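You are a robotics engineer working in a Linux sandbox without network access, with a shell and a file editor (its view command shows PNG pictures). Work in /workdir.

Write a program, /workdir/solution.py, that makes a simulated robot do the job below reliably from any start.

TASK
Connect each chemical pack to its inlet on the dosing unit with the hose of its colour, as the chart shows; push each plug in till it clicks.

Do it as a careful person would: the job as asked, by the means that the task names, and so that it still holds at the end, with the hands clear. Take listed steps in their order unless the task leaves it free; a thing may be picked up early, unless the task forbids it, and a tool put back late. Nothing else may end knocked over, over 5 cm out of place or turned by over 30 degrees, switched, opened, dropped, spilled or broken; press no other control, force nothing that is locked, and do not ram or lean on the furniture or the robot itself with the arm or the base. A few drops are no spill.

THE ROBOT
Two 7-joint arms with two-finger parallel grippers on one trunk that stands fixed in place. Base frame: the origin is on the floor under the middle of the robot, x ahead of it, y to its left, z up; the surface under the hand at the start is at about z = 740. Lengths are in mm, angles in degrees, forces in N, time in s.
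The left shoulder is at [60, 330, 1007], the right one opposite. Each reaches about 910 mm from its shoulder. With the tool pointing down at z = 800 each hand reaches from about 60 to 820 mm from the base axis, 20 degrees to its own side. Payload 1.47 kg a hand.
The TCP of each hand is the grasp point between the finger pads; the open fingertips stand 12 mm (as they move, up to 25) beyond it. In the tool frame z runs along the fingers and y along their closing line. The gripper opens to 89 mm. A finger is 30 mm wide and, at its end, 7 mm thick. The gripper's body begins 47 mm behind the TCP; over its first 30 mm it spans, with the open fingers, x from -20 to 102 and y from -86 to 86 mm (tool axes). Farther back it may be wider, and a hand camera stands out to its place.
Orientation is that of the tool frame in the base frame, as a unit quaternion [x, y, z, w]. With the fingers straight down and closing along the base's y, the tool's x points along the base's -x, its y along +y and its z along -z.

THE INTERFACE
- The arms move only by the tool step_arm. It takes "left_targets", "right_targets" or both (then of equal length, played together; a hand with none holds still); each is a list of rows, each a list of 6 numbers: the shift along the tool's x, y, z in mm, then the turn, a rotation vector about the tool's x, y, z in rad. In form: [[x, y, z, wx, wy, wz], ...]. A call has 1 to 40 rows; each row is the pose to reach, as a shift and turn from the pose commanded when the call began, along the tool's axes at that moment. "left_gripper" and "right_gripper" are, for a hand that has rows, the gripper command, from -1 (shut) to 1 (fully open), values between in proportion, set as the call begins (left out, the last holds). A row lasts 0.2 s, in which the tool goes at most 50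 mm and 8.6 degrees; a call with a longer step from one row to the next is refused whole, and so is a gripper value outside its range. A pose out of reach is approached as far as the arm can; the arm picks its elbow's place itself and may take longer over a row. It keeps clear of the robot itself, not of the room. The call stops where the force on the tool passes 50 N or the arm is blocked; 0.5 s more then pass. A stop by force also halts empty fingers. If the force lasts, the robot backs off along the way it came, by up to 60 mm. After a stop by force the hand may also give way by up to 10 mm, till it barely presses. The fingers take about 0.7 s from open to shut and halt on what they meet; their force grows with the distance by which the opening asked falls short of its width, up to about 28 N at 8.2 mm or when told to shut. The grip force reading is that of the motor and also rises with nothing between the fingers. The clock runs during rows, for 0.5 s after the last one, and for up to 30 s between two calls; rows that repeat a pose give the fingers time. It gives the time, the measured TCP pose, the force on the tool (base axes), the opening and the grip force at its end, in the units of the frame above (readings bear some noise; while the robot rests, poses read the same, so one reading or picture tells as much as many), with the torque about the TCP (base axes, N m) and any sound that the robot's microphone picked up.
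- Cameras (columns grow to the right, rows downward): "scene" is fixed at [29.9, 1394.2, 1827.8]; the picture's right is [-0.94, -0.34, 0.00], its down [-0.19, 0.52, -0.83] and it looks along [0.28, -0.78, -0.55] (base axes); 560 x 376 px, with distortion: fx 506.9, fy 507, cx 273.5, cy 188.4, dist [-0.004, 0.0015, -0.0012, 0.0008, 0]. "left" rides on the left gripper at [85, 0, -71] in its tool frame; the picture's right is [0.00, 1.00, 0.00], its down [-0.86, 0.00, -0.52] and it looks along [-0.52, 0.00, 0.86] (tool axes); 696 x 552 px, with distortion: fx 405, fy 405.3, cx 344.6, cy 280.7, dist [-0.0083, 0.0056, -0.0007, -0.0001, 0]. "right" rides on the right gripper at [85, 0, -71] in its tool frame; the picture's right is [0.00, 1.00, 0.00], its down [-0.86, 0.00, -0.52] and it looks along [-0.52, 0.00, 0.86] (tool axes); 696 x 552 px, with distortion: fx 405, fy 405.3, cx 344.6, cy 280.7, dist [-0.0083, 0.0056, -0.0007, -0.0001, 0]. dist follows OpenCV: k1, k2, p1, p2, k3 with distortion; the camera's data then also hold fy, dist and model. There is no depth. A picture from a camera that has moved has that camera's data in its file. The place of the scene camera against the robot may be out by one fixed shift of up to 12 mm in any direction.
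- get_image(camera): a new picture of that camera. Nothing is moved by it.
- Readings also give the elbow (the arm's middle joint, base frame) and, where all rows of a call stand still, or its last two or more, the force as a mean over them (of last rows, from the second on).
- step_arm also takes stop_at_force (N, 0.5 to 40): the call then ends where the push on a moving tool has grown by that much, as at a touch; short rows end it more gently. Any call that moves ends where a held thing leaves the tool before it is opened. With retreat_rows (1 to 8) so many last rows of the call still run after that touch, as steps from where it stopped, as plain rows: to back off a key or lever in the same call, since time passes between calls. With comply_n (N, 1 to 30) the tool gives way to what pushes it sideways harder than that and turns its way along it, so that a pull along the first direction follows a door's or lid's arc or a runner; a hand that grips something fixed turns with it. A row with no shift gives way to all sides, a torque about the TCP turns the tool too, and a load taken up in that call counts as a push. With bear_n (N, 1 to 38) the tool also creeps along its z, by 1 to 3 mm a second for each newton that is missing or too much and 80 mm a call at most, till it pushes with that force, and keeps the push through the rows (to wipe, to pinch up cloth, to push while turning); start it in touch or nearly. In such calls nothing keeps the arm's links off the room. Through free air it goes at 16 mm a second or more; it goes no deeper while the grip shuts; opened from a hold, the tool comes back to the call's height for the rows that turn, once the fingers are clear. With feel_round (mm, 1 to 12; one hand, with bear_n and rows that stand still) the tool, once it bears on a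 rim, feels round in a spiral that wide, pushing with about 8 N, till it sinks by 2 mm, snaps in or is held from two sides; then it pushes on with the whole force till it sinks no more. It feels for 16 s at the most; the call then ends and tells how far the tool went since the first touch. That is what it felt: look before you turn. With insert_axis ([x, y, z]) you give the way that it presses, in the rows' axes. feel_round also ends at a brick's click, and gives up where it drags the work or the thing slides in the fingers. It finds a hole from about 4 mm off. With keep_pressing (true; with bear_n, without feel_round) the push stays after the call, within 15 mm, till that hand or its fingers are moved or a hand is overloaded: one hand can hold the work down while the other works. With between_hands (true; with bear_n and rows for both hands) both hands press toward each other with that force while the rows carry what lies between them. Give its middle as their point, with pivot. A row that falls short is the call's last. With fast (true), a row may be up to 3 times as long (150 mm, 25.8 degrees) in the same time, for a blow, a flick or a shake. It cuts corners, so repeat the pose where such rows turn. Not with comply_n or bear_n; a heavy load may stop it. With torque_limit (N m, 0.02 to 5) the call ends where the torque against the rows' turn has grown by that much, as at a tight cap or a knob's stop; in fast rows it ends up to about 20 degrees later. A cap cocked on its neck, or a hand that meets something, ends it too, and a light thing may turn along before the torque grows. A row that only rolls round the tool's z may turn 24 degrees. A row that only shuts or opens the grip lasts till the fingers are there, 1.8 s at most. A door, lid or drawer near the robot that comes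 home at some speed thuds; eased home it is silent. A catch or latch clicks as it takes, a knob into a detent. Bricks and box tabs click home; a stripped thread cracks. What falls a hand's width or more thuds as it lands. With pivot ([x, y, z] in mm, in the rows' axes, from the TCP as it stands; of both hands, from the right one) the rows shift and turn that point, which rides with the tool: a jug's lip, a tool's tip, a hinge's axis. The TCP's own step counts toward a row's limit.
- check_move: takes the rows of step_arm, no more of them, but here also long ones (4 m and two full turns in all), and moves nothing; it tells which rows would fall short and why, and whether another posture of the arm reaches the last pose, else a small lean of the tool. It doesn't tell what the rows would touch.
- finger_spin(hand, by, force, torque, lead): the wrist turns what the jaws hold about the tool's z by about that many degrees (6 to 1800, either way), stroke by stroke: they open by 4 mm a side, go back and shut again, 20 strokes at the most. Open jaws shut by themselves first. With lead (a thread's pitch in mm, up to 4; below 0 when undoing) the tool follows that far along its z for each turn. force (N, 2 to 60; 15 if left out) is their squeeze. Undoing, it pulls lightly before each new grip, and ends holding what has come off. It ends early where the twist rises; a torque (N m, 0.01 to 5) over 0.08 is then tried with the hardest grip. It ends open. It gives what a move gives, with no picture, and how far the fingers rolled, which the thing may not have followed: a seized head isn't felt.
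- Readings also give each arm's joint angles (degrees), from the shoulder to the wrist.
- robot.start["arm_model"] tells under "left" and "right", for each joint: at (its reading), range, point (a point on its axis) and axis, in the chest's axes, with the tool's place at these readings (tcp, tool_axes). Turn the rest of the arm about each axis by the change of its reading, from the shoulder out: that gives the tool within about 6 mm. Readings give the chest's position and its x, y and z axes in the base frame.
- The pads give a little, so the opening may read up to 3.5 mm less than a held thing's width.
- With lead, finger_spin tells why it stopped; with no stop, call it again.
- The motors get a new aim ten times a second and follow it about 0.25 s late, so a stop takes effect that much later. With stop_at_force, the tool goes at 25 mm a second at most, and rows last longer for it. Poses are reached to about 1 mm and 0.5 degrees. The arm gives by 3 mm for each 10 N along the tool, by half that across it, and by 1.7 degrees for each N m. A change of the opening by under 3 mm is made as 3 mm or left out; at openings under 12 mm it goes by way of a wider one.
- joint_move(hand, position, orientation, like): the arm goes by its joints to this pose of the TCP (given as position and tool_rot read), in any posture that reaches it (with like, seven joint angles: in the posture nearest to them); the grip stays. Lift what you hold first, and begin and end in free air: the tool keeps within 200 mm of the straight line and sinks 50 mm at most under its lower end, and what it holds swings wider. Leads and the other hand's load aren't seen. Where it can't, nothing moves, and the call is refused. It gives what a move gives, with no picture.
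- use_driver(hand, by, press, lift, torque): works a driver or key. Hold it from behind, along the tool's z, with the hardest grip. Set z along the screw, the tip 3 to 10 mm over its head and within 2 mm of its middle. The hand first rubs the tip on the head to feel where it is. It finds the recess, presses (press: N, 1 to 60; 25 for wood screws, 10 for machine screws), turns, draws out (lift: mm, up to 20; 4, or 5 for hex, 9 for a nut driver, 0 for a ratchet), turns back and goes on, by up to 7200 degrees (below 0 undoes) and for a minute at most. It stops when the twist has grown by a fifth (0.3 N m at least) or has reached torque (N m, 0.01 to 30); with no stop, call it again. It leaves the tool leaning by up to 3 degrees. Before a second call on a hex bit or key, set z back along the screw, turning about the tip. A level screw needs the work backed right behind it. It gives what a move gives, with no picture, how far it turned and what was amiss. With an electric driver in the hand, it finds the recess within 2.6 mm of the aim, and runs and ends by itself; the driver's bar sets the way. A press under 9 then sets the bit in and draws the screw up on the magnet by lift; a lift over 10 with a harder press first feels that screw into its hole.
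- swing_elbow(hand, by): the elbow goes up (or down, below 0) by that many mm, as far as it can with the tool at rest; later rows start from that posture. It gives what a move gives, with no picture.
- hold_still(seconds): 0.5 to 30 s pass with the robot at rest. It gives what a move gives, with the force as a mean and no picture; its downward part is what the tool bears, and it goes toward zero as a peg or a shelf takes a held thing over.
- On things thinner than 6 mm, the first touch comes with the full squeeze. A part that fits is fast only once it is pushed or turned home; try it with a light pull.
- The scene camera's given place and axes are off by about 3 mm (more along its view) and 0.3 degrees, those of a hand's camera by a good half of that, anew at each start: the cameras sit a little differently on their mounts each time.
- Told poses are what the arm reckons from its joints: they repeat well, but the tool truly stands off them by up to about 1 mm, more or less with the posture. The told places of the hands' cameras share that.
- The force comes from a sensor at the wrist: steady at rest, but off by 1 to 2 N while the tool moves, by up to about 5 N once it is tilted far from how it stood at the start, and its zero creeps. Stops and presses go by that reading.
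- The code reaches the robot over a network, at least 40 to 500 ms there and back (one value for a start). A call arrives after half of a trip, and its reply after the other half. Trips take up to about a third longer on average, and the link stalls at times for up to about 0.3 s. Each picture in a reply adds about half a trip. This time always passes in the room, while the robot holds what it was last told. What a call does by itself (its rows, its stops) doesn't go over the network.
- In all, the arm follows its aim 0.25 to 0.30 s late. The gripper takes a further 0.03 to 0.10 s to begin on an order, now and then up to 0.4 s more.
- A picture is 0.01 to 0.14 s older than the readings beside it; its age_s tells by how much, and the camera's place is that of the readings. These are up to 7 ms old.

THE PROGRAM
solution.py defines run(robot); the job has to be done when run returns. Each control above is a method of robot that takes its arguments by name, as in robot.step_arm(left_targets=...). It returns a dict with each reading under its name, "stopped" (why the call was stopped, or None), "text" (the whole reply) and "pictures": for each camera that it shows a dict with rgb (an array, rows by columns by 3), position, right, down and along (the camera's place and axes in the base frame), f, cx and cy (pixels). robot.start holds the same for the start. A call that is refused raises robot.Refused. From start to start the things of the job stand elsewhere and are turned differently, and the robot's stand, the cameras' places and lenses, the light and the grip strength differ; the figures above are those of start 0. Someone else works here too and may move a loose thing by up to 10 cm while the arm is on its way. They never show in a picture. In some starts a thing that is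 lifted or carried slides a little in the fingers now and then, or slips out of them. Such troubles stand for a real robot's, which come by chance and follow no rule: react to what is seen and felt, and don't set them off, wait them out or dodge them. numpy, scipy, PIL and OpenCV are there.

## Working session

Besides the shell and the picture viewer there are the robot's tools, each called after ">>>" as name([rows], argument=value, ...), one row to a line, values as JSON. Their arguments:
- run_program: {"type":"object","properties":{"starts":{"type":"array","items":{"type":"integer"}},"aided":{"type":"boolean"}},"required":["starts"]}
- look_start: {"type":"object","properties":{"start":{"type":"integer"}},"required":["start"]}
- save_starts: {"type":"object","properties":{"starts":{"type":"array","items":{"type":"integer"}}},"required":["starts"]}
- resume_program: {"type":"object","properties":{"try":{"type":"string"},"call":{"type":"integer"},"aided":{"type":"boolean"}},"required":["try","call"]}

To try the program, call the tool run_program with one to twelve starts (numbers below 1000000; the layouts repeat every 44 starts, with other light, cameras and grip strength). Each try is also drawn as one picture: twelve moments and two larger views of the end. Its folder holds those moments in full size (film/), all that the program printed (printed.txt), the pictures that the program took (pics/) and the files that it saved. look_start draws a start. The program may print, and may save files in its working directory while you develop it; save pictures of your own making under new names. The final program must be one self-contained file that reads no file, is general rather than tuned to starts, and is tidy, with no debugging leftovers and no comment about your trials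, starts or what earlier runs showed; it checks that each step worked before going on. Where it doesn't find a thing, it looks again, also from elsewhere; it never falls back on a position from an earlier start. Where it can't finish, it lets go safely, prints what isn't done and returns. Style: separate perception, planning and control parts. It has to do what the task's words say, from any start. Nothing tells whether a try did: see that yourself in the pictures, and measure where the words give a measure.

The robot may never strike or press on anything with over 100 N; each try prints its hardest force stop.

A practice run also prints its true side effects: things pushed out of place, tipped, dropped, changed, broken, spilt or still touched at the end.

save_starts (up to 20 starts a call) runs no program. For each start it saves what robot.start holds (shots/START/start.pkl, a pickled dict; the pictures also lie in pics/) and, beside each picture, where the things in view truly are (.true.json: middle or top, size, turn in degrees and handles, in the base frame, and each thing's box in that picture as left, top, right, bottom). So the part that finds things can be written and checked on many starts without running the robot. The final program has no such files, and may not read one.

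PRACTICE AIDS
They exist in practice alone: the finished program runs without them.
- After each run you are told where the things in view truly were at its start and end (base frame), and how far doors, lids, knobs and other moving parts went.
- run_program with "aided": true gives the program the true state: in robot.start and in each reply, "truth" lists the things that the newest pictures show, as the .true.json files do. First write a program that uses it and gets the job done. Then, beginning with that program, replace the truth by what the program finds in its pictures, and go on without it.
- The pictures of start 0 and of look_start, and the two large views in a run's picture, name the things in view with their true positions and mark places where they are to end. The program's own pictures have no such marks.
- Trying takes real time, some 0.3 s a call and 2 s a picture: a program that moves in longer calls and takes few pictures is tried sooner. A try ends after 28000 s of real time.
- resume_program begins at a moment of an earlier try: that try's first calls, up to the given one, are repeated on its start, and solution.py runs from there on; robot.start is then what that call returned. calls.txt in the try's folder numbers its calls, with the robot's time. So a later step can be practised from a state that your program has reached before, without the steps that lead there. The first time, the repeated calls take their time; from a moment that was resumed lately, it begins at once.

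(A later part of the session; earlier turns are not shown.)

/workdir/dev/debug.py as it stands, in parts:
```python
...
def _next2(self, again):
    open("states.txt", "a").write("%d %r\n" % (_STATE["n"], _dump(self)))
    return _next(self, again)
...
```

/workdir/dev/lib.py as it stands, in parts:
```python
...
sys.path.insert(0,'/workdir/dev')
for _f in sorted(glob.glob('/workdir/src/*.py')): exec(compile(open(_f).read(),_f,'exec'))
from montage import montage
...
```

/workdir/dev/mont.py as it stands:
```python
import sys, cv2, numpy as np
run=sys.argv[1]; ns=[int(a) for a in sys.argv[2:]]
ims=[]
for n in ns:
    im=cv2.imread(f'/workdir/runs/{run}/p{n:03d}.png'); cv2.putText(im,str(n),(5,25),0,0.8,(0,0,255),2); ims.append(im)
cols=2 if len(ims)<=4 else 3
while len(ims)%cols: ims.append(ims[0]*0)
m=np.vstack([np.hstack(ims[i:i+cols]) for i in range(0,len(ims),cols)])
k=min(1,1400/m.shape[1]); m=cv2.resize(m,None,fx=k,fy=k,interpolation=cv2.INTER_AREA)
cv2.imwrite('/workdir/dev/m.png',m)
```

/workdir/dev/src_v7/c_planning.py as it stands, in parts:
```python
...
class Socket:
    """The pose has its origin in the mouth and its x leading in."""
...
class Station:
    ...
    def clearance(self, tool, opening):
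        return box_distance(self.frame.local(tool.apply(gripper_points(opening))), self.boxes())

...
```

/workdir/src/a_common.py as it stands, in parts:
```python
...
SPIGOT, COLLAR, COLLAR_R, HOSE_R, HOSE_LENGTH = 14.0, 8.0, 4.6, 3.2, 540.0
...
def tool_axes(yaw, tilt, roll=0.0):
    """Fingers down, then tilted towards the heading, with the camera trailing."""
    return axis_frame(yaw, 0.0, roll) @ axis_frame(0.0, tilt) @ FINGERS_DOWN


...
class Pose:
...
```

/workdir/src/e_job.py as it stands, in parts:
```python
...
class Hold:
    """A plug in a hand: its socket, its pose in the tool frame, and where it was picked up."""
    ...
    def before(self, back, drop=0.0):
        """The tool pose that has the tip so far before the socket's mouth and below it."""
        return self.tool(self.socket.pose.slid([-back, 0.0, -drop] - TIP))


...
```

```bash
cd /workdir && grep -v "^#[0-9]*    \. [lr] \|fit table\|held \|hole \|descend\|standoff" runs/021_start73/log.txt | cut -c1-230 | sed -n 1,140p; cat dev/t10.py
```

```text
#6 < camera_error P(1.3 -1.3 0.3|0.2 0.0 0.0)
#6 < camera_error P(-1.0 -0.9 3.2|-0.0 0.0 0.0)
#6 < find_packs {red:[511.5 163.7 790.1], yellow:[512.0 274.2 790.2], green:[513.1 -244.7 788.9], blue:[513.5 -355.6 788.9]}
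#21 < read_chart {red:1, yellow:2, green:3, blue:0}
#24 < look_over Scene(g:432,221/87 y:368,168/87 b:255,-257/-90 r:486,129/75 g:471,-355/-81 b:254,322/90 y:339,-410/-93 r:385,-439/-94)
#24 tangle r/g@-10
#24    . place red pack drag 29.75 (P(393.3 57.2 749.0|97.1 0.0 0.0), 11.08, 131.57, False)
#24    . place green pack shift 11.39 (P(434.1 -354.9 749.0|-80.9 0.0 0.0), 2.46, 28.00, False)
#24    . place red pack drag 29.75 (P(393.3 57.2 749.0|97.1 0.0 0.0), 11.08, 131.57, False)
#24    . place green pack shift 11.39 (P(434.1 -354.9 749.0|-80.9 0.0 0.0), 2.46, 28.00, False)
#24 < next_grasps (Grasp(shift green right P(460.8 -356.5 771.6|-80.8 0.2 25.0) c3.4 b0))
#28 < inspect_plug Grasp(shift green right P(460.0 -355.2 772.5|-79.9 4.5 24.9) c3.5 b0)
#28    . place green pack shift 21.50 (P(434.1 -354.9 749.0|-81.8 0.0 0.0), 2.47, 28.00, False)
#41 < look_over Scene(g:424,223/92 b:255,-258/-90 y:368,168/87 g:430,-356/-86 r:486,129/75 b:254,322/90 r:385,-439/-94 y:339,-410/-93)
#41 tangle r/g@-26
#41    . place red pack drag 26.48 (P(393.3 57.2 749.0|89.0 0.0 0.0), 11.16, 87.54, False)
#41    . place red pack drag 26.48 (P(393.3 57.2 749.0|89.0 0.0 0.0), 11.16, 87.54, False)
#41 < next_grasps (Grasp(drag red right P(433.5 -57.9 765.9|-106.0 -0.0 0.0) c18.5 b195))
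#44 TROUBLE the red hose cannot be pinched there
#44 > make_safe ()
#48 < look_over Scene(g:424,223/92 b:255,-258/-90 y:368,169/87 g:431,-356/-87 r:486,130/75 b:254,322/90 r:385,-439/-94 y:339,-410/-93)
#48 tangle r/g@-24
#48    . place red pack drag 27.21 (P(393.3 57.4 749.0|89.4 0.0 0.0), 11.19, 97.27, False)
#48    . place red pack drag 27.21 (P(393.3 57.4 749.0|89.4 0.0 0.0), 11.19, 97.27, False)
#48 < next_grasps (Grasp(drag red right P(427.6 -78.4 765.9|-105.6 -0.0 0.0) c19.2 b216))
#51 TROUBLE the red hose cannot be pinched there
#51 > make_safe ()
#55 < look_over Scene(g:424,223/92 b:255,-258/-90 y:368,169/87 g:430,-356/-87 b:254,322/90 r:486,129/74 y:339,-410/-93 r:385,-439/-95)
#55 tangle r/g@-25
#55    . place red pack drag 33.71 (P(393.3 65.2 749.0|88.8 0.0 0.0), 10.90, 88.17, False)
#55    . place red pack drag 33.71 (P(393.3 65.2 749.0|88.8 0.0 0.0), 10.90, 88.17, False)
#55 < next_grasps (Grasp(drag red left P(432.5 -59.0 765.9|73.8 -0.0 0.0) c19.7 b196))
#58 TROUBLE the red hose cannot be pinched there
#58 > make_safe ()
#62 < look_over Scene(y:368,169/87 g:424,224/92 g:430,-356/-87 b:255,-258/-90 r:486,130/75 b:254,322/90 y:339,-410/-93 r:385,-439/-94)
#62 tangle r/g@-24
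#62    . place red pack drag 34.79 (P(393.3 65.5 749.0|89.4 0.0 0.0), 10.85, 97.38, False)
#62    . place red pack drag 34.79 (P(393.3 65.5 749.0|89.4 0.0 0.0), 10.85, 97.38, False)
#62 < next_grasps (Grasp(drag red left P(427.6 -78.6 765.9|74.4 -0.0 0.0) c20.8 b216))
#65 TROUBLE the red hose cannot be pinched there
#65 > make_safe ()
#69 < look_over Scene(g:424,223/92 y:368,169/87 b:255,-258/-90 g:430,-356/-86 b:254,322/90 r:486,130/75 y:339,-410/-93 r:385,-439/-94)
#69 tangle r/g@-24
#69    . place red pack drag 40.23 (P(393.3 57.4 749.0|88.9 0.0 0.0), 11.19, 87.50, False)
#69    . place red pack drag 40.23 (P(393.3 57.4 749.0|88.9 0.0 0.0), 11.19, 87.50, False)
#69 < next_grasps (Grasp(drag red right P(430.6 -56.7 767.7|-106.1 -0.0 7.0) c20.2 b194))
#72 TROUBLE the red hose cannot be pinched there
#72 > make_safe ()
#76 < look_over Scene(y:369,169/87 g:424,223/92 b:255,-258/-90 g:431,-356/-87 r:486,129/74 b:254,322/90 y:339,-410/-93 r:385,-439/-94)
#76 tangle r/g@-24
#76    . place red pack drag 41.06 (P(393.3 89.3 749.0|91.1 0.0 0.0), 11.49, 98.70, False)
#76    . place red pack drag 41.06 (P(393.3 89.3 749.0|91.1 0.0 0.0), 11.49, 98.70, False)
#76 < next_grasps (Grasp(drag red right P(421.6 -80.2 767.7|-103.9 -0.0 7.0) c21.1 b219))
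#79 TROUBLE the red hose cannot be pinched there
#79 > make_safe ()
#83 < look_over Scene(g:424,223/92 b:255,-258/-90 y:369,168/87 g:430,-356/-87 r:486,129/74 b:254,322/90 y:339,-410/-93 r:385,-439/-94)
#83 tangle r/g@-26
#83    . place red pack drag 47.40 (P(393.3 65.3 749.0|89.0 0.0 0.0), 10.77, 87.70, False)
#83    . place red pack drag 47.40 (P(393.3 65.3 749.0|89.0 0.0 0.0), 10.77, 87.70, False)
#83 < next_grasps (Grasp(drag red left P(430.6 -57.3 767.7|74.0 -0.0 -7.0) c21.4 b195))
#86 TROUBLE the red hose cannot be pinched there
#86 > make_safe ()
#90 < look_over Scene(y:368,169/87 g:424,224/92 g:431,-356/-86 b:255,-258/-90 r:486,130/75 y:339,-410/-93 b:254,322/90 r:385,-439/-94)
#90 tangle r/g@-24
#90    . place red pack drag 48.52 (P(393.3 65.4 749.0|89.3 0.0 0.0), 10.84, 97.23, False)
#90    . place red pack drag 48.52 (P(393.3 65.4 749.0|89.3 0.0 0.0), 10.84, 97.23, False)
#90 < next_grasps (Grasp(drag red left P(424.7 -77.6 767.7|74.3 -0.0 -7.0) c22.5 b216))
#93 TROUBLE the red hose cannot be pinched there
#93 > make_safe ()
#97 < look_over Scene(g:424,223/91 y:368,168/87 b:255,-258/-90 g:430,-356/-86 r:486,129/75 b:254,322/90 y:339,-410/-93 r:385,-439/-94)
#97 tangle r/g@-24
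#97    . place red pack drag 54.49 (P(393.3 65.2 749.0|89.1 0.0 0.0), 10.83, 87.68, False)
#97    . place red pack drag 54.49 (P(393.3 65.2 749.0|89.1 0.0 0.0), 10.83, 87.68, False)
#97 < next_grasps (Grasp(drag red right P(433.5 -58.2 765.9|-105.9 -0.0 0.0) c18.5 b195))
#100 TROUBLE the red hose cannot be pinched there
#100 > make_safe ()
#104 < look_over Scene(y:369,169/87 g:424,223/92 b:255,-258/-90 g:431,-356/-87 r:486,129/75 b:254,322/90 y:339,-410/-93 r:385,-439/-94)
#104 tangle r/g@-24
#104    . place red pack drag 55.21 (P(393.3 65.1 749.0|89.4 0.0 0.0), 10.81, 97.30, False)
#104    . place red pack drag 55.21 (P(393.3 65.1 749.0|89.4 0.0 0.0), 10.81, 97.30, False)
#104 < next_grasps (Grasp(drag red right P(427.6 -78.7 765.9|-105.6 -0.0 0.0) c19.2 b216))
#107 TROUBLE the red hose cannot be pinched there
#107 > make_safe ()
#111 < look_over Scene(g:424,223/92 b:255,-258/-90 y:368,169/87 r:486,130/74 g:430,-356/-87 b:254,322/90 y:339,-410/-93 r:385,-439/-94)
#111 tangle r/g@-24
#111    . place red pack drag 61.65 (P(393.3 65.4 749.0|88.9 0.0 0.0), 10.91, 87.66, False)
#111    . place red pack drag 61.65 (P(393.3 65.4 749.0|88.9 0.0 0.0), 10.91, 87.66, False)
#111 < next_grasps (Grasp(drag red left P(433.5 -57.9 765.9|73.9 -0.0 0.0) c19.6 b195))
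#114 TROUBLE the red hose cannot be pinched there
#114 > make_safe ()
#118 < look_over Scene(y:368,169/87 g:424,223/92 b:255,-258/-90 r:486,129/74 g:431,-356/-86 b:254,322/90 y:339,-410/-93 r:385,-439/-94)
#118 tangle r/g@-24
#118    . place red pack drag 33.92 (P(329.2 136.9 749.0|93.1 0.0 0.0), 12.87, 187.90, False)
#118    . place red pack drag 33.92 (P(329.2 136.9 749.0|93.1 0.0 0.0), 12.87, 187.90, False)
#118 < next_grasps (Grasp(drag red right P(397.9 -278.9 765.9|-101.9 -0.0 0.0) c25.9 b418))
#120 < inspect_hose Grasp(drag red right P(394.0 -298.9 765.9|-101.3 -0.0 0.0) c26.6 b438)
#120    . place red pack drag 34.60 (P(329.2 136.9 749.0|93.7 0.0 0.0), 12.95, 197.08, False)
#133 < look_over Scene(y:368,169/87 g:424,223/92 b:255,-258/-90 g:430,-356/-86 r:495,90/30 b:254,322/90 y:339,-410/-92 r:352,-441/-92)
#133 tangle r/g@80
#133    . place red pack drag 23.99 (P(321.3 82.1 749.0|76.0 0.0 0.0), 14.30, 75.00, False)
#133    . place red inlet drag 33.79 (P(362.3 -473.0 749.0|-99.8 0.0 0.0), 3.29, 186.17, False)
#133    . place yellow inlet drag 32.57 (P(314.1 -386.4 749.0|-94.5 0.0 0.0), -0.25, 169.67, False)
#133    . place red pack drag 23.99 (P(321.3 82.1 749.0|76.0 0.0 0.0), 14.30, 75.00, False)
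#133 < next_grasps (Grasp(drag red left P(407.4 9.1 765.9|61.0 -0.0 0.0) c16.0 b120))
#136 < inspect_hose Grasp(drag red left P(396.4 -12.0 765.9|64.3 -0.0 0.0) c16.9 b143)
#136    . place red pack drag 24.90 (P(393.3 58.3 749.0|79.3 0.0 0.0), 13.37, 75.00, False)
#149 < look_over Scene(y:368,168/87 g:424,223/92 b:255,-258/-90 r:393,59/75 g:431,-356/-87 b:254,322/90 r:369,-516/-84 y:339,-410/-92)
#149 tangle 
#149    . place yellow inlet shift 8.00 (P(322.2 -442.2 749.0|-92.5 0.0 0.0), 2.88, 28.00, False)
#149 order r37 y30 g40 b4
#149    . place yellow inlet shift 8.00 (P(322.2 -442.2 749.0|-92.5 0.0 0.0), 2.88, 28.00, False)
#149 < next_grasps (Grasp(plug blue left P(253.8 309.2 770.5|90.0 26.0 0.0) c0.0 b0), Grasp(plug blue right P(254.9 -245.2 770.6|-89.7 25.7 0.0) c0.0 b0))
#153 < inspect_plug Grasp(plug blue left P(252.7 311.8 770.2|89.4 26.1 0.0) c0.0 b0)
#161 < inspect_plug Grasp(plug blue right P(254.5 -245.6 770.2|-89.3 26.2 0.0) c0.0 b0)
#165 > connect ()
#172 > enter (Hold(left blue-inlet@[508.6 -131.2 790.1]:empty P(-1.5 0.0 24.6|-0.0 -23.5 0.0)))
#176 < push empty depth 7.41 F [-6.1 2.0 -0.9]
#176 > enter (Hold(right blue-pack@[512.4 -354.9 789.9]:empty P(-1.5 0.0 25.4|-0.0 -20.1 0.0)))
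#181 < push empty depth 7.65 F [-4.3 -0.1 -2.8]
#181 > press_home (Hold(left blue-inlet@[508.6 -131.2 790.1]:entered P(-1.5 0.0 24.6|-0.0 -23.5 0.0)))
#196 < push clicked depth 16.69 F [-13.7 2.2 -3.6]
#200 > press_home (Hold(right blue-pack@[512.4 -354.9 789.9]:entered P(-1.5 0.0 25.4|-0.0 -20.1 0.0)))
#205 < push entered depth 12.14 F [-11.1 -0.4 -1.9]
#205 > withdraw (Hold(right blue-pack@[512.4 -354.9 789.9]:entered P(-1.5 0.0 25.4|-0.0 -20.1 0.0)))
#209 > enter (Hold(right blue-pack@[512.4 -355.0 789.8]:empty P(-0.5 0.0 26.3|-0.0 -21.1 0.0)))
#213 < push empty depth 9.20 F [-3.1 -0.2 -3.2]
#220 < push entered depth 14.40 F [-14.8 -0.6 -4.2]
#220 > withdraw (Hold(right blue-pack@[512.4 -355.0 789.8]:entered P(-0.5 0.0 26.3|-0.0 -21.1 0.0)))
#224 > enter (Hold(right blue-pack@[512.4 -355.5 789.7]:empty P(-0.7 -0.0 26.2|-0.0 -21.6 0.0)))
#227 < push empty depth 7.59 F [-2.1 -0.2 -3.0]
#236 < push entered depth 14.74 F [-0.5 -0.2 -0.8]
#238 > press_again (blue-pack@[512.4 -355.5 789.7]:entered)
#242 < check_socket 0.75
#246 > press_home (Hold(right blue-pack@[512.4 -355.5 789.7]:entered P(-3.8 0.0 25.7|-0.0 -26.0 0.0)))
#249 < push clicked depth 14.91 F [-8.8 0.9 -2.3]
#253 > unwind (left)
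#257 < look_over Scene(g:424,224/92 y:369,169/87 r:394,60/75 r:369,-516/-85 y:339,-410/-93 g:430,-356/-88)
#257 tangle 
#257    . place yellow inlet shift 8.00 (P(322.2 -442.2 749.0|-92.6 0.0 0.0), 2.87, 28.00, False)
#257    . place green pack shift 73.00 (P(426.0 -300.5 749.0|-87.8 0.0 0.0), 16.27, 45.00, False)
import re,glob,sys,numpy as np
rows=[]
for f in sorted(sum((glob.glob('/workdir/runs/%s_*/log.txt'%a) for a in sys.argv[1:]),[])):
    cur={}; act=None
    for l in open(f):
        m=re.search(r'> (enter|press_home) \(Hold\((\w)\w+ (\S+)@',l)
        if m:
            act=m[2]
            if m[1]=='enter': cur[act]=dict(name=m[3],tr=[])
            continue
        m=re.match(r'#\d+    \. (\w) \d+ P\((\S+) (\S+) (\S+)\|(\S+) (\S+) (\S+)\) F \[(\S+) (\S+) (\S+)\] o(\S+)',l)
        if m and m[1]==act and act in cur:
            c=cur[act]; v=[float(x) for x in m.groups()[1:]]
            if v[-1]>20 or 'snap' in l or v[6]<-30:
                ok='snap' in l; tr=np.array(c['tr']+([] if ok else [v])); 
                if len(tr)>1: rows.append((ok,f.split('/')[3],c['name'],tr[-1,2]-tr[0,2],tr[-1,1]-tr[0,1],tr[-1,6],tr[-1,7],tr[-1,8],tr[-1,0]-tr[0,0]-3,tr[0,0]))
                del cur[act]
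            else: c['tr'].append(v)
ok=np.array([r[3:] for r in rows if r[0]])
print(len(ok),'ok: dz,dy,Fx,Fy,Fz,depth'); print(np.round(np.percentile(ok[:,:6],[0,5,25,50,75,95,100],axis=0),1))
for r in rows:
    if not r[0] or r[5]<-24: print(r[0],r[1],r[2],np.round(r[3:],1))
for n in sorted({r[2] for r in rows}): print(n,np.round(np.mean([r[3:9] for r in rows if r[2]==n],axis=0),1))
```

```bash
cd /workdir && ls runs/021_start73 | head -30; cat dev/t4.py; grep -n "def hose_stretches" -A45 src/b_perception.py
```

```text
calls.txt
film
film.png
log.txt
p002.png
p003.png
p005.png
p006.png
p008.png
p009.png
p011.png
p012.png
p016.png
p018.png
p021.png
p023.png
p024.png
p026.png
p028.png
p040.png
p041.png
p044.png
p047.png
p048.png
p051.png
p054.png
p055.png
p058.png
p061.png
p062.png
exec(open('/workdir/dev/t7.py').read().split("if __name__=='__main__':\n    ims")[0])
ims=[]
for arg in sys.argv[1:]:
    if ':' in arg:
        name,k=arg.split(':'); r=Run(name); n=int(r.lines('< look_over')[int(k)].split()[0][1:]); st,sc=scene_at(r,name,n)
    else: st,sc=start_station(int(arg))
    pl=Planner(st); t=time.time(); gs=pl.next_grasps(sc); t1=time.time()-t
    sc.tangle=pl.layout.tangle; im,px=draw_tangle(st,sc); txt=''
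    for ends in pl.layout.hoses:
        for e in ends:
            g=pl.grasp_for(e)
            if pl.layout.knots(e): g=pl.moving_grasp(e)
            if g is None: txt+=' NONE'+e.socket.colour; continue
            if g.kind!='plug':
                p=pl.place(e,g); cv2.circle(im,px(g.thing.p),12,(0,0,0),2)
                txt+=' %s%s:%s%.0f+%.0f%s'%(e.socket.colour[0],st.hand_for(e.socket)[0].upper(),g.kind[0],pl.price(g),p.cost if p else 999,'U' if p and p.unties else '')
                if p:
                    cv2.arrowedLine(im,px((e.plug.pose if e.plug else g.thing).p),px(p.pose.p),(255,0,255),2); cv2.line(im,px(p.pose.apply([-25,0,0])),px(p.pose.apply([25,0,0])),(0,0,0),2)
                    if e is gs[0].end and e.socket.colour in sc.tangle.courses:
                        c=sc.tangle.courses[e.socket.colour]; b=np.c_[c.xs,c.ys,np.full(len(c.xs),9.)][::int(st.side(e.socket))][::12]
                        q=st.frame.inverse()@p.pose
                        a=moved_hose(b,level(st.frame.inverse()@g.thing),g.beyond,q.p[None],heading(q.R[:,0]))[0]
                        for v in st.frame.apply(a): cv2.circle(im,px(v),2,(255,255,255),-1); cv2.circle(im,px(v),3,(0,0,0),1)
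    for g in gs: cv2.circle(im,px(g.thing.p),20,(0,0,255),2)
    print(arg,txt,[(g.kind,g.end.socket.colour,g.hand) for g in gs],'%.1f s'%t1)
    cv2.putText(im,arg,(110,290),0,.8,(255,0,255),2)
    ims.append(cv2.resize(im[:300,100:1180],None,fx=.68,fy=.68,interpolation=cv2.INTER_AREA))
if len(ims)%2: ims.append(ims[0]*0)
cv2.imwrite('/workdir/dev/m.png',np.vstack([np.hstack(ims[i:i+2]) for i in range(0,len(ims),2)]))
508:def hose_stretches(shot, frame, xs, ys, colour):
509-    """Poses along the straight, single stretches of a hose on the table, with x along the hose."""
510-    strength = np.nan_to_num(shot.sample(shot.colours[colour], frame.apply(grid(xs, ys, [HOSE_R]))))
511-    smooth = cv2.GaussianBlur(strength, (0, 0), 2.5)
512-    gx, gy = np.gradient(smooth)
513-    xx, xy, yy = (cv2.GaussianBlur(a * b, (0, 0), 7.0) for a, b in ((gx, gx), (gx, gy), (gy, gy)))
514-    straight = np.hypot(xx - yy, 2 * xy) > 0.85 * (xx + yy)
515-    thin = cv2.blur(strength, (19, 19)) < 0.52
516-    stretches = []
517-    for i, j in np.argwhere((smooth > 0.5) & (smooth >= ndimage.maximum_filter(smooth, 3) - 0.03) & straight & thin):
518-        place = frame.apply([xs[i], ys[j], HOSE_R])
519-        if all(np.linalg.norm(place - other.p) > 10.0 for other in stretches):
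520-            across = 0.5 * np.degrees(np.arctan2(2 * xy[i, j], xx[i, j] - yy[i, j]))
521-            stretches.append(Pose(place, frame.R @ axis_frame(across + 90.0)))
522-    return stretches
523-
524-
525-def table_span(frame, middle, half_depth=400.0, half_width=400.0):
526-    """A stretch of the table round a point, as the frame and the xs and ys in it."""
527-    x, y, _ = frame.local(middle)
528-    xs = np.arange(max(x - half_depth, -TABLE_DEPTH - 60.0), min(x + half_depth, 0.0))
529-    return frame, xs, np.arange(y - half_width, y + half_width)
530-
531-
532-@dataclass
533-class Scene:
534-    """The loose plugs, and the pictures of the table in which they were found."""
535-    plugs: list
536-    shots: list
537-
538-    def strength(self, points, colour):
539-        """How fully each point has the colour in the picture that was taken from nearest to it."""
540-        values = np.array([shot.sample(shot.colours[colour], points) for shot in self.shots])
541-        distances = np.array([np.linalg.norm(points - shot.camera.p, axis=-1) for shot in self.shots])
542-        nearest = np.where(np.isnan(values), np.inf, distances).argmin(0)
543-        return np.nan_to_num(np.take_along_axis(values, nearest[None], 0)[0])
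544-
545-
546-# --------------------------------------------------------------------------- how the hoses lie
547-
548-@dataclass
549-class Course:
550-    """A loose hose that runs along the table: its x in the station's frame, for ys that rise by 1 mm."""
551-    xs: np.ndarray
552-    ys: np.ndarray
553-
```

View /workdir/runs/021_start73/p044.png

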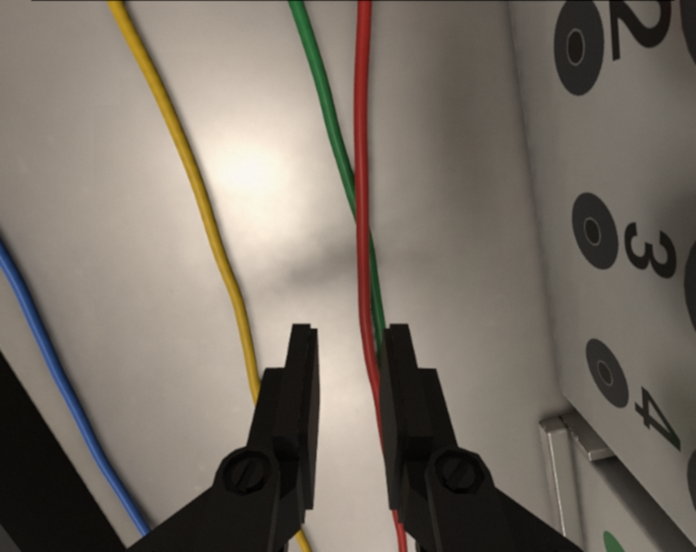

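```bash
cd /workdir && for s in 64 67 70; do echo == $s; grep -B7 "TROUBLE" runs/021_start$s/log.txt | grep -v "place \|order\|tangle" | cut -c1-200; done
```

```text
== 64
#260    . l 8 P(409.3 75.7 830.5|77.9 26.3 0.1) F [-0.2 -0.1 0.9] o23.5 J 26 16 21 121 -31 63 -36 t535/592  
#261 fit table (259, 261) Plug(yellow P(413.5 89.4 749.3|77.6 -4.1 -1.9) q0.78) delta P(-0.2 0.4 0.3|0.3 -3.9 -2.0)
#261 < inspect_plug Grasp(plug yellow left P(410.5 75.6 770.3|77.6 30.1 0.0) c0.0 b0)
#262    . l 1 P(410.7 75.3 830.4|77.6 30.3 -0.1) F [0.5 0.2 0.3] o23.5 J 28 18 21 119 -33 67 -34 t537/594  
#263    . l 11 P(410.3 75.1 778.4|77.5 30.3 -0.1) F [0.9 0.2 1.0] o23.5 J 26 26 22 120 -39 63 -28 t540/596  
#264    . l 6 P(411.1 75.3 776.4|77.5 30.4 -0.0) F [0.9 0.3 2.7] o23.5 J 26 26 22 119 -39 62 -28 t542/599 stopped in row 5 (left hand): the force on the tool changed by as much as was asked; the comma
#264 < descend 6.15
#264 TROUBLE the fingers came down on something
--
#275    . l 8 P(408.6 75.4 830.4|79.0 26.3 0.2) F [0.3 0.0 0.1] o23.5 J 52 16 -7 122 -22 61 -41 t564/615  
#276 fit table (274, 276) Plug(yellow P(413.2 89.3 749.5|78.7 -3.9 -0.8) q0.78) delta P(-0.4 0.3 0.5|0.6 -3.6 -0.8)
#276 < inspect_plug Grasp(plug yellow left P(410.8 76.7 770.3|78.7 27.5 0.0) c0.0 b0)
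#277    . l 1 P(411.1 76.9 829.7|78.6 27.4 0.0) F [0.1 -0.7 0.4] o23.5 J 53 16 -7 121 -23 61 -41 t565/616  
#278    . l 11 P(410.6 77.1 778.6|78.6 27.4 0.0) F [1.1 0.0 1.0] o23.5 J 55 22 -10 122 -24 54 -39 t568/619  
#279    . l 6 P(411.0 77.2 777.2|78.6 27.5 0.0) F [0.8 0.1 2.4] o23.5 J 55 23 -10 122 -24 54 -39 t570/622 stopped in row 4 (left hand): the force on the tool changed by as much as was asked; the comma
#279 < descend 6.93
#279 TROUBLE the fingers came down on something
--
#290 fit table (288, 290) Plug(yellow P(412.5 89.4 750.4|79.3 -4.3 0.2) q0.78) delta P(-0.6 0.3 1.4|0.6 -4.1 0.1)
#290 < inspect_plug Grasp(shift yellow left P(412.1 87.6 773.8|79.3 4.3 0.0) c41.6 b0)
#291    . l 1 P(410.9 83.9 833.3|79.7 4.6 -0.1) F [0.4 -0.1 0.0] o23.1 J 54 6 -18 134 -3 42 -61 t591/638  
#292    . l 11 P(412.1 86.3 782.7|79.7 4.6 -0.1) F [1.0 0.0 3.1] o23.1 J 53 13 -16 136 -1 34 -63 t594/641  
#293    . l 6 P(412.7 86.6 781.1|79.6 4.6 -0.1) F [0.9 -0.7 1.6] o23.1 J 52 13 -16 136 -1 33 -63 t596/644 stopped in row 5 (left hand): the force on the tool changed by as much as was asked; the comma
#293 < descend 7.43
#293 TROUBLE the fingers came down on something
--
#303    . l 4 P(389.6 86.1 827.8|78.7 0.1 -17.9) F [0.1 0.1 -0.1] o22.9 J 44 -4 -8 153 -29 16 -38 t615/659  
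#304 fit table (302, 304) Plug(yellow P(415.9 89.1 750.6|78.8 -2.2 3.8) q0.83) delta P(-0.8 0.1 1.6|0.3 -2.0 3.7)
#304 < inspect_plug Grasp(shift yellow left P(409.4 90.9 770.7|78.5 0.6 -18.0) c42.3 b0)
#305    . l 1 P(390.7 94.4 827.8|78.5 0.7 -18.0) F [0.1 -0.2 -0.2] o22.9 J 43 -4 -8 154 -30 17 -38 t617/661  
#306    . l 11 P(404.0 91.6 787.6|78.5 0.9 -18.0) F [-0.4 0.2 2.1] o22.9 J 42 6 -9 150 -40 10 -30 t620/664 stopped in row 11 (left hand): the force on the tool changed by as much as was asked; the com
#306 < descend 17.73
#306 TROUBLE the fingers came down on something
== 67
#278    . l 4 P(396.2 79.4 827.7|93.6 0.3 -18.0) F [-0.2 -0.4 0.8] o22.7 J 54 -1 -15 148 -33 23 -18 t516/595  
#279 fit table (277, 279) Plug(red P(420.7 92.2 748.0|93.6 -1.1 4.4) q0.83) delta P(0.8 -0.1 -1.0|0.3 -0.7 4.2)
#279 < inspect_plug Grasp(shift red left P(420.0 100.5 767.4|93.3 0.3 0.0) c42.2 b0)
#280    . l 4 P(419.9 100.1 827.1|93.4 0.2 -0.2) F [0.4 0.2 -0.6] o22.7 J 50 5 -17 137 2 38 -55 t518/597  
#281    . l 11 P(421.2 100.4 798.4|93.4 0.2 -0.3) F [0.6 -0.1 2.3] o22.7 J 49 10 -16 137 4 34 -57 t520/600 stopped in row 9 (left hand): the force on the tool changed by as much as was asked; the comm
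#281 < descend 31.02
#281 TROUBLE the fingers came down on something
--
#292    . l 6 P(385.3 80.7 825.5|91.7 0.4 -24.9) F [-0.2 0.2 -0.2] o22.4 J 31 -3 8 152 -54 20 0 t543/617  
#293 fit table (291, 293) Plug(red P(420.9 92.6 747.6|92.7 -1.0 2.0) q0.81) delta P(1.0 -0.2 -1.4|0.7 -0.6 1.8)
#293 < inspect_plug Grasp(shift red left P(420.2 100.8 767.2|92.7 0.1 0.0) c42.2 b0)
#294    . l 5 P(419.5 100.6 827.2|92.4 0.0 0.2) F [0.2 -0.1 -0.1] o22.4 J 29 5 3 137 -0 38 -55 t546/619  
#295    . l 11 P(421.5 99.8 796.8|92.4 -0.0 -0.2) F [0.3 -0.3 2.2] o22.4 J 29 9 3 138 -1 33 -54 t548/621 stopped in row 9 (left hand): the force on the tool changed by as much as was asked; the comman
#295 < descend 29.63
#295 TROUBLE the fingers came down on something
== 70
#81 < inspect_hose Grasp(drag green right P(538.9 -82.5 767.7|-112.3 -0.0 7.0) c24.9 b336)
#82    . r 3 P(532.6 -79.0 827.1|-112.5 0.1 7.1) F [0.2 -0.2 0.1] o18.6 J 63 24 -35 116 13 40 -46 t151/139  
#83    . r 11 P(538.1 -82.8 776.1|-112.5 0.0 7.0) F [0.0 0.1 0.1] o18.6 J 58 31 -30 117 17 33 -49 t154/141  
#84    . r 6 P(538.8 -82.4 768.1|-112.6 0.0 7.0) F [-0.1 0.0 0.3] o18.6 J 58 32 -30 116 18 32 -50 t156/142  
#84 < descend 0.00
#85    . r 3 P(538.7 -82.4 768.1|-112.6 0.0 7.0) F [0.0 0.0 0.2] o3.0 J 58 32 -30 116 18 32 -50 t158/143  
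#85 TROUBLE the fingers shut to 3.0 mm, not on 6
--
#189 fit table (187, 189) Plug(green P(487.0 -187.8 747.3|-85.9 0.4 1.0) q0.89) delta P(0.3 0.2 -1.7|0.3 0.6 1.1)
#189 < inspect_plug Grasp(shift green right P(483.3 -187.5 768.9|-86.1 0.1 10.0) c1.2 b0)
#190    . r 2 P(472.5 -188.9 828.3|-86.2 0.2 10.0) F [-0.4 0.2 0.1] o22.8 J 39 2 -19 144 -6 25 -69 t379/374  
#191    . r 11 P(482.1 -187.7 776.8|-86.2 0.2 10.0) F [0.1 0.2 0.3] o22.8 J 36 12 -16 143 1 16 -74 t382/376  
#192    . r 6 P(483.3 -187.3 772.7|-86.2 0.2 10.0) F [-0.3 -0.1 1.1] o22.8 J 36 13 -16 142 2 15 -74 t384/378 stopped in row 6 (right hand): the force on the tool changed by as much as was asked; the c
#192 < descend 3.77
#192 TROUBLE the fingers came down on something
```

```bash
cd /workdir && cat > dev/t11.py <<'EOF'
import re,glob,sys,numpy as np
src=''.join(open('/workdir/src/'+f).read() for f in sorted(__import__('os').listdir('/workdir/src')) if f.endswith('.py'))
exec(src)
rows=[]
for f in sorted(sum((glob.glob('/workdir/runs/%s_*/log.txt'%a) for a in sys.argv[1:]),[])):
    d=eval(open(f.replace('log.txt','states.txt')).readline().split(' ',1)[1])
    P=lambda p: Pose(np.array(p[0]),np.array(p[1]))
    st=Station(P(d['frame']),[Socket(c,k,P(p)) for c,k,p,s in d['sockets']])
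    L=open(f).read().split('\n')
    for i,l in enumerate(L):
        m=re.search(r'> press_home \(Hold\((\w+) (\w+)-(\w+)@\[(.*?)\]:(\w+) P\((\S+) (\S+) (\S+)\|(\S+) (\S+) (\S+)\)',l)
        if not m: continue
        s=next(s for s in st.sockets if s.colour==m[2] and s.kind==m[3])
        x,y,z,a,b,c=map(float,m.groups()[5:])
        held=Pose(np.array([x,y,z]),tool_axes(a,b,c))
        h=Hold(m[1],s,held,None)
        room=st.clearance(h.before(-SPIGOT),18)
        nxt=next(k for k in L[i+1:] if '< push' in k or 'END' in k)
        mm=re.search(r'< push (\w+) depth (\S+) F \[(\S+)',nxt)
        if mm: rows.append((room,b,mm[1]=='clicked',float(mm[2]),float(mm[3]),f.split('/')[3],m[2],m[3]))
rows.sort()
for r in rows:
    if r[0]<0.6 or not r[2]: print('%.1f %.1f %s d%.1f F%.1f %s %s %s'%r)
print(len(rows), np.percentile([r[0] for r in rows],[0,5,25,50,75,95,100]).round(1))
print('click depth', np.percentile([r[3] for r in rows if r[2]],[0,5,25,50,75,95,100]).round(1))
EOF
python3 dev/t11.py 019 020 021
```

```text
Traceback (most recent call last):
  File "/workdir/dev/t11.py", line 14, in <module>
    x,y,z,a,b,c=map(float,m.groups()[5:])
    ^^^^^^^^^^^
ValueError: could not convert string to float: '0.0))'
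```

```bash
cd /workdir && sed -i 's/(\\S+) (\\S+) (\\S+)\\)'"'"',l)/(\\S+) (\\S+) ([-0-9.]+)\\)'"'"',l)/' dev/t11.py && python3 dev/t11.py 019 020 021; grep -h " o[0-9]\.[0-9] " runs/02[01]_*/log.txt runs/019_*/log.txt | grep -o " o[0-9]\.[0-9] " | sort | uniq -c | tr '\n' ' '; python3 dev/mont.py 021_start64 256 259 261 302
```

```text
-3.3 -20.0 True d12.6 F-9.5 019_start7 yellow inlet
-3.1 -19.3 False d11.0 F-13.7 021_start70 green pack
-2.0 -20.1 False d12.1 F-11.1 021_start73 blue pack
-1.1 -19.0 False d12.8 F-10.7 021_start73 red inlet
-0.2 -26.1 True d11.7 F-12.4 019_start0 yellow pack
-0.1 -21.1 True d14.8 F-11.2 020_start7 red pack
-0.1 -21.1 True d11.8 F-11.9 020_start19 yellow inlet
-0.0 -25.7 True d14.1 F-12.2 020_start25 yellow inlet
0.0 -25.4 True d14.1 F-10.4 020_start25 red inlet
0.0 -25.8 True d13.2 F-13.4 019_start7 blue inlet
0.1 -26.0 True d12.9 F-11.4 019_start19 blue inlet
0.1 -21.9 True d12.1 F-10.7 019_start7 red inlet
0.2 -23.4 True d13.2 F-11.1 020_start25 blue inlet
0.2 -20.4 True d15.1 F-9.1 021_start45 green pack
0.2 -25.4 True d12.2 F-12.6 019_start19 green inlet
0.3 -21.4 True d12.7 F-13.8 021_start56 red inlet
0.4 -26.5 True d13.2 F-9.8 019_start27 blue inlet
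0.4 -26.9 True d14.3 F-10.0 020_start7 green pack
0.5 -21.4 True d13.6 F-12.0 021_start70 blue inlet
0.6 -26.6 True d14.0 F-10.9 019_start27 yellow inlet
0.6 -24.4 True d16.4 F-10.9 019_start27 green pack
0.6 -20.8 True d16.2 F-10.8 021_start73 red pack
0.6 -26.5 True d11.0 F-8.0 021_start56 green inlet
1.6 -26.6 False d10.4 F-27.1 021_start67 green pack
1.7 -25.6 False d15.3 F0.1 019_start13 yellow pack
2.6 -26.2 False d10.6 F-27.1 019_start5 blue inlet
249 [-3.3  0.2  1.4  2.   2.5  3.3  4.9]
click depth [11.  12.2 13.9 14.8 15.5 16.6 18.2]
     16  o0.0        3  o2.1        1  o3.0        3  o3.2        3  o3.7        1  o3.9        1  o4.3        5  o4.4        2  o4.6       16  o4.8        6  o4.9       12  o5.1       29  o5.2       12  o5.3       20  o5.5       27  o5.6       12  o5.7  
```

View /workdir/dev/m.png

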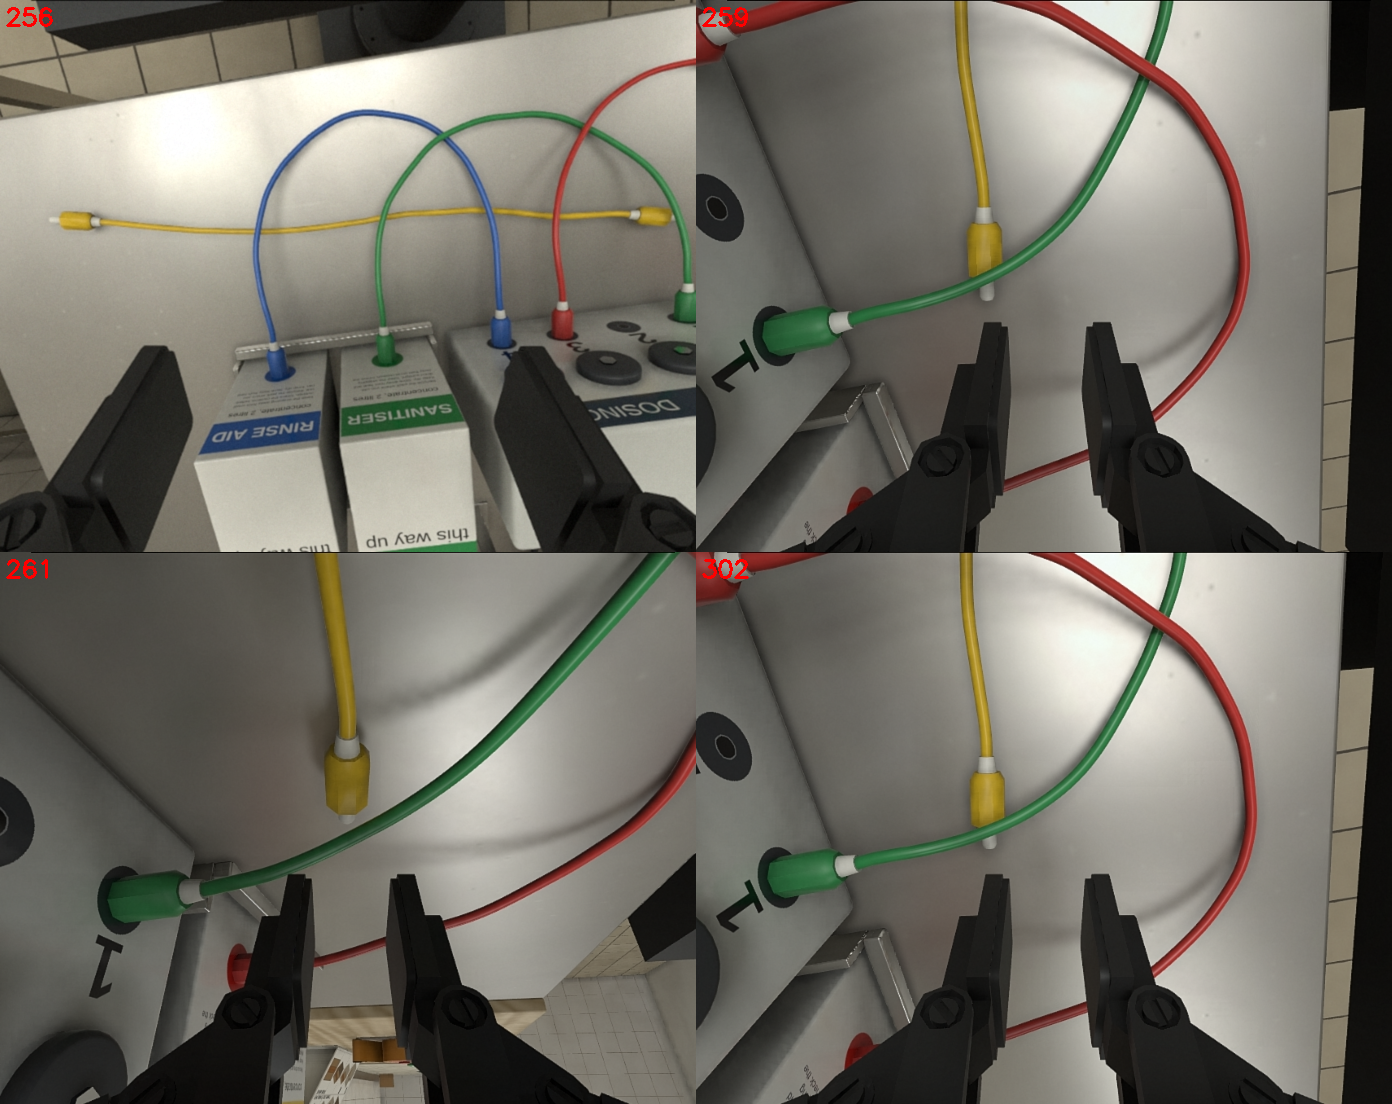

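```bash
cd /workdir && python3 dev/t10.py 019 020 021 | head -30; grep -h -B3 "passed its limit" runs/019_*/log.txt runs/020_*/log.txt | cut -c1-170
```

```text
249 ok: dz,dy,Fx,Fy,Fz,depth
[[ -0.8  -1.5 -24.   -5.   -8.6   1. ]
 [ -0.4  -0.7 -18.6  -3.4  -2.9   8.5]
 [  0.1  -0.3 -17.8  -1.7  -1.9   9.9]
 [  0.4   0.1 -17.2   0.1  -1.4  10.8]
 [  0.8   0.5 -16.3   1.7  -0.6  11.7]
 [  1.4   1.1 -14.8   3.9   0.3  13. ]
 [  2.1   1.8   0.    6.1   1.7  14.7]]
False 021_start73 blue-pack [-1.000e-01  1.000e+00 -1.000e-01  0.000e+00  1.000e-01  1.470e+01
  4.714e+02]
blue-inlet [  0.4  -0.2 -17.4   3.8  -1.6  10.3]
blue-pack [  0.7   0.2 -15.9  -1.   -1.2  11.2]
green-inlet [  0.5   0.  -17.1   1.5  -1.1  10.5]
green-pack [  0.4   0.4 -16.9  -0.7  -1.4  11.3]
red-inlet [  0.3   0.2 -17.   -1.9  -1.8  10.1]
red-pack [  0.5  -0.1 -16.9   0.9  -0.7  11.7]
yellow-inlet [  0.2   0.5 -17.3  -2.9  -1.4  10. ]
yellow-pack [  0.7  -0.  -16.2   1.2  -1.4  10.8]
#336 < push empty depth -0.60 F [-17.3 -0.5 5.4]
#337    . l 2 P(470.3 275.6 812.4|0.1 26.3 -0.1) F [0.0 -0.7 -0.8] o17.6 J -86 -5 90 160 -19 -7 -154 t694/857  
#337 > feel_round (left, [1.0 0.0 0.0])
#338    . l 2 P(487.3 275.7 811.6|0.2 20.2 -0.3) F [-8.2 0.3 2.5] o17.6 J -118 -4 127 154 0 4 -171 t701/871 stopped in row 2 (left hand): the force on the tool passed its
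```

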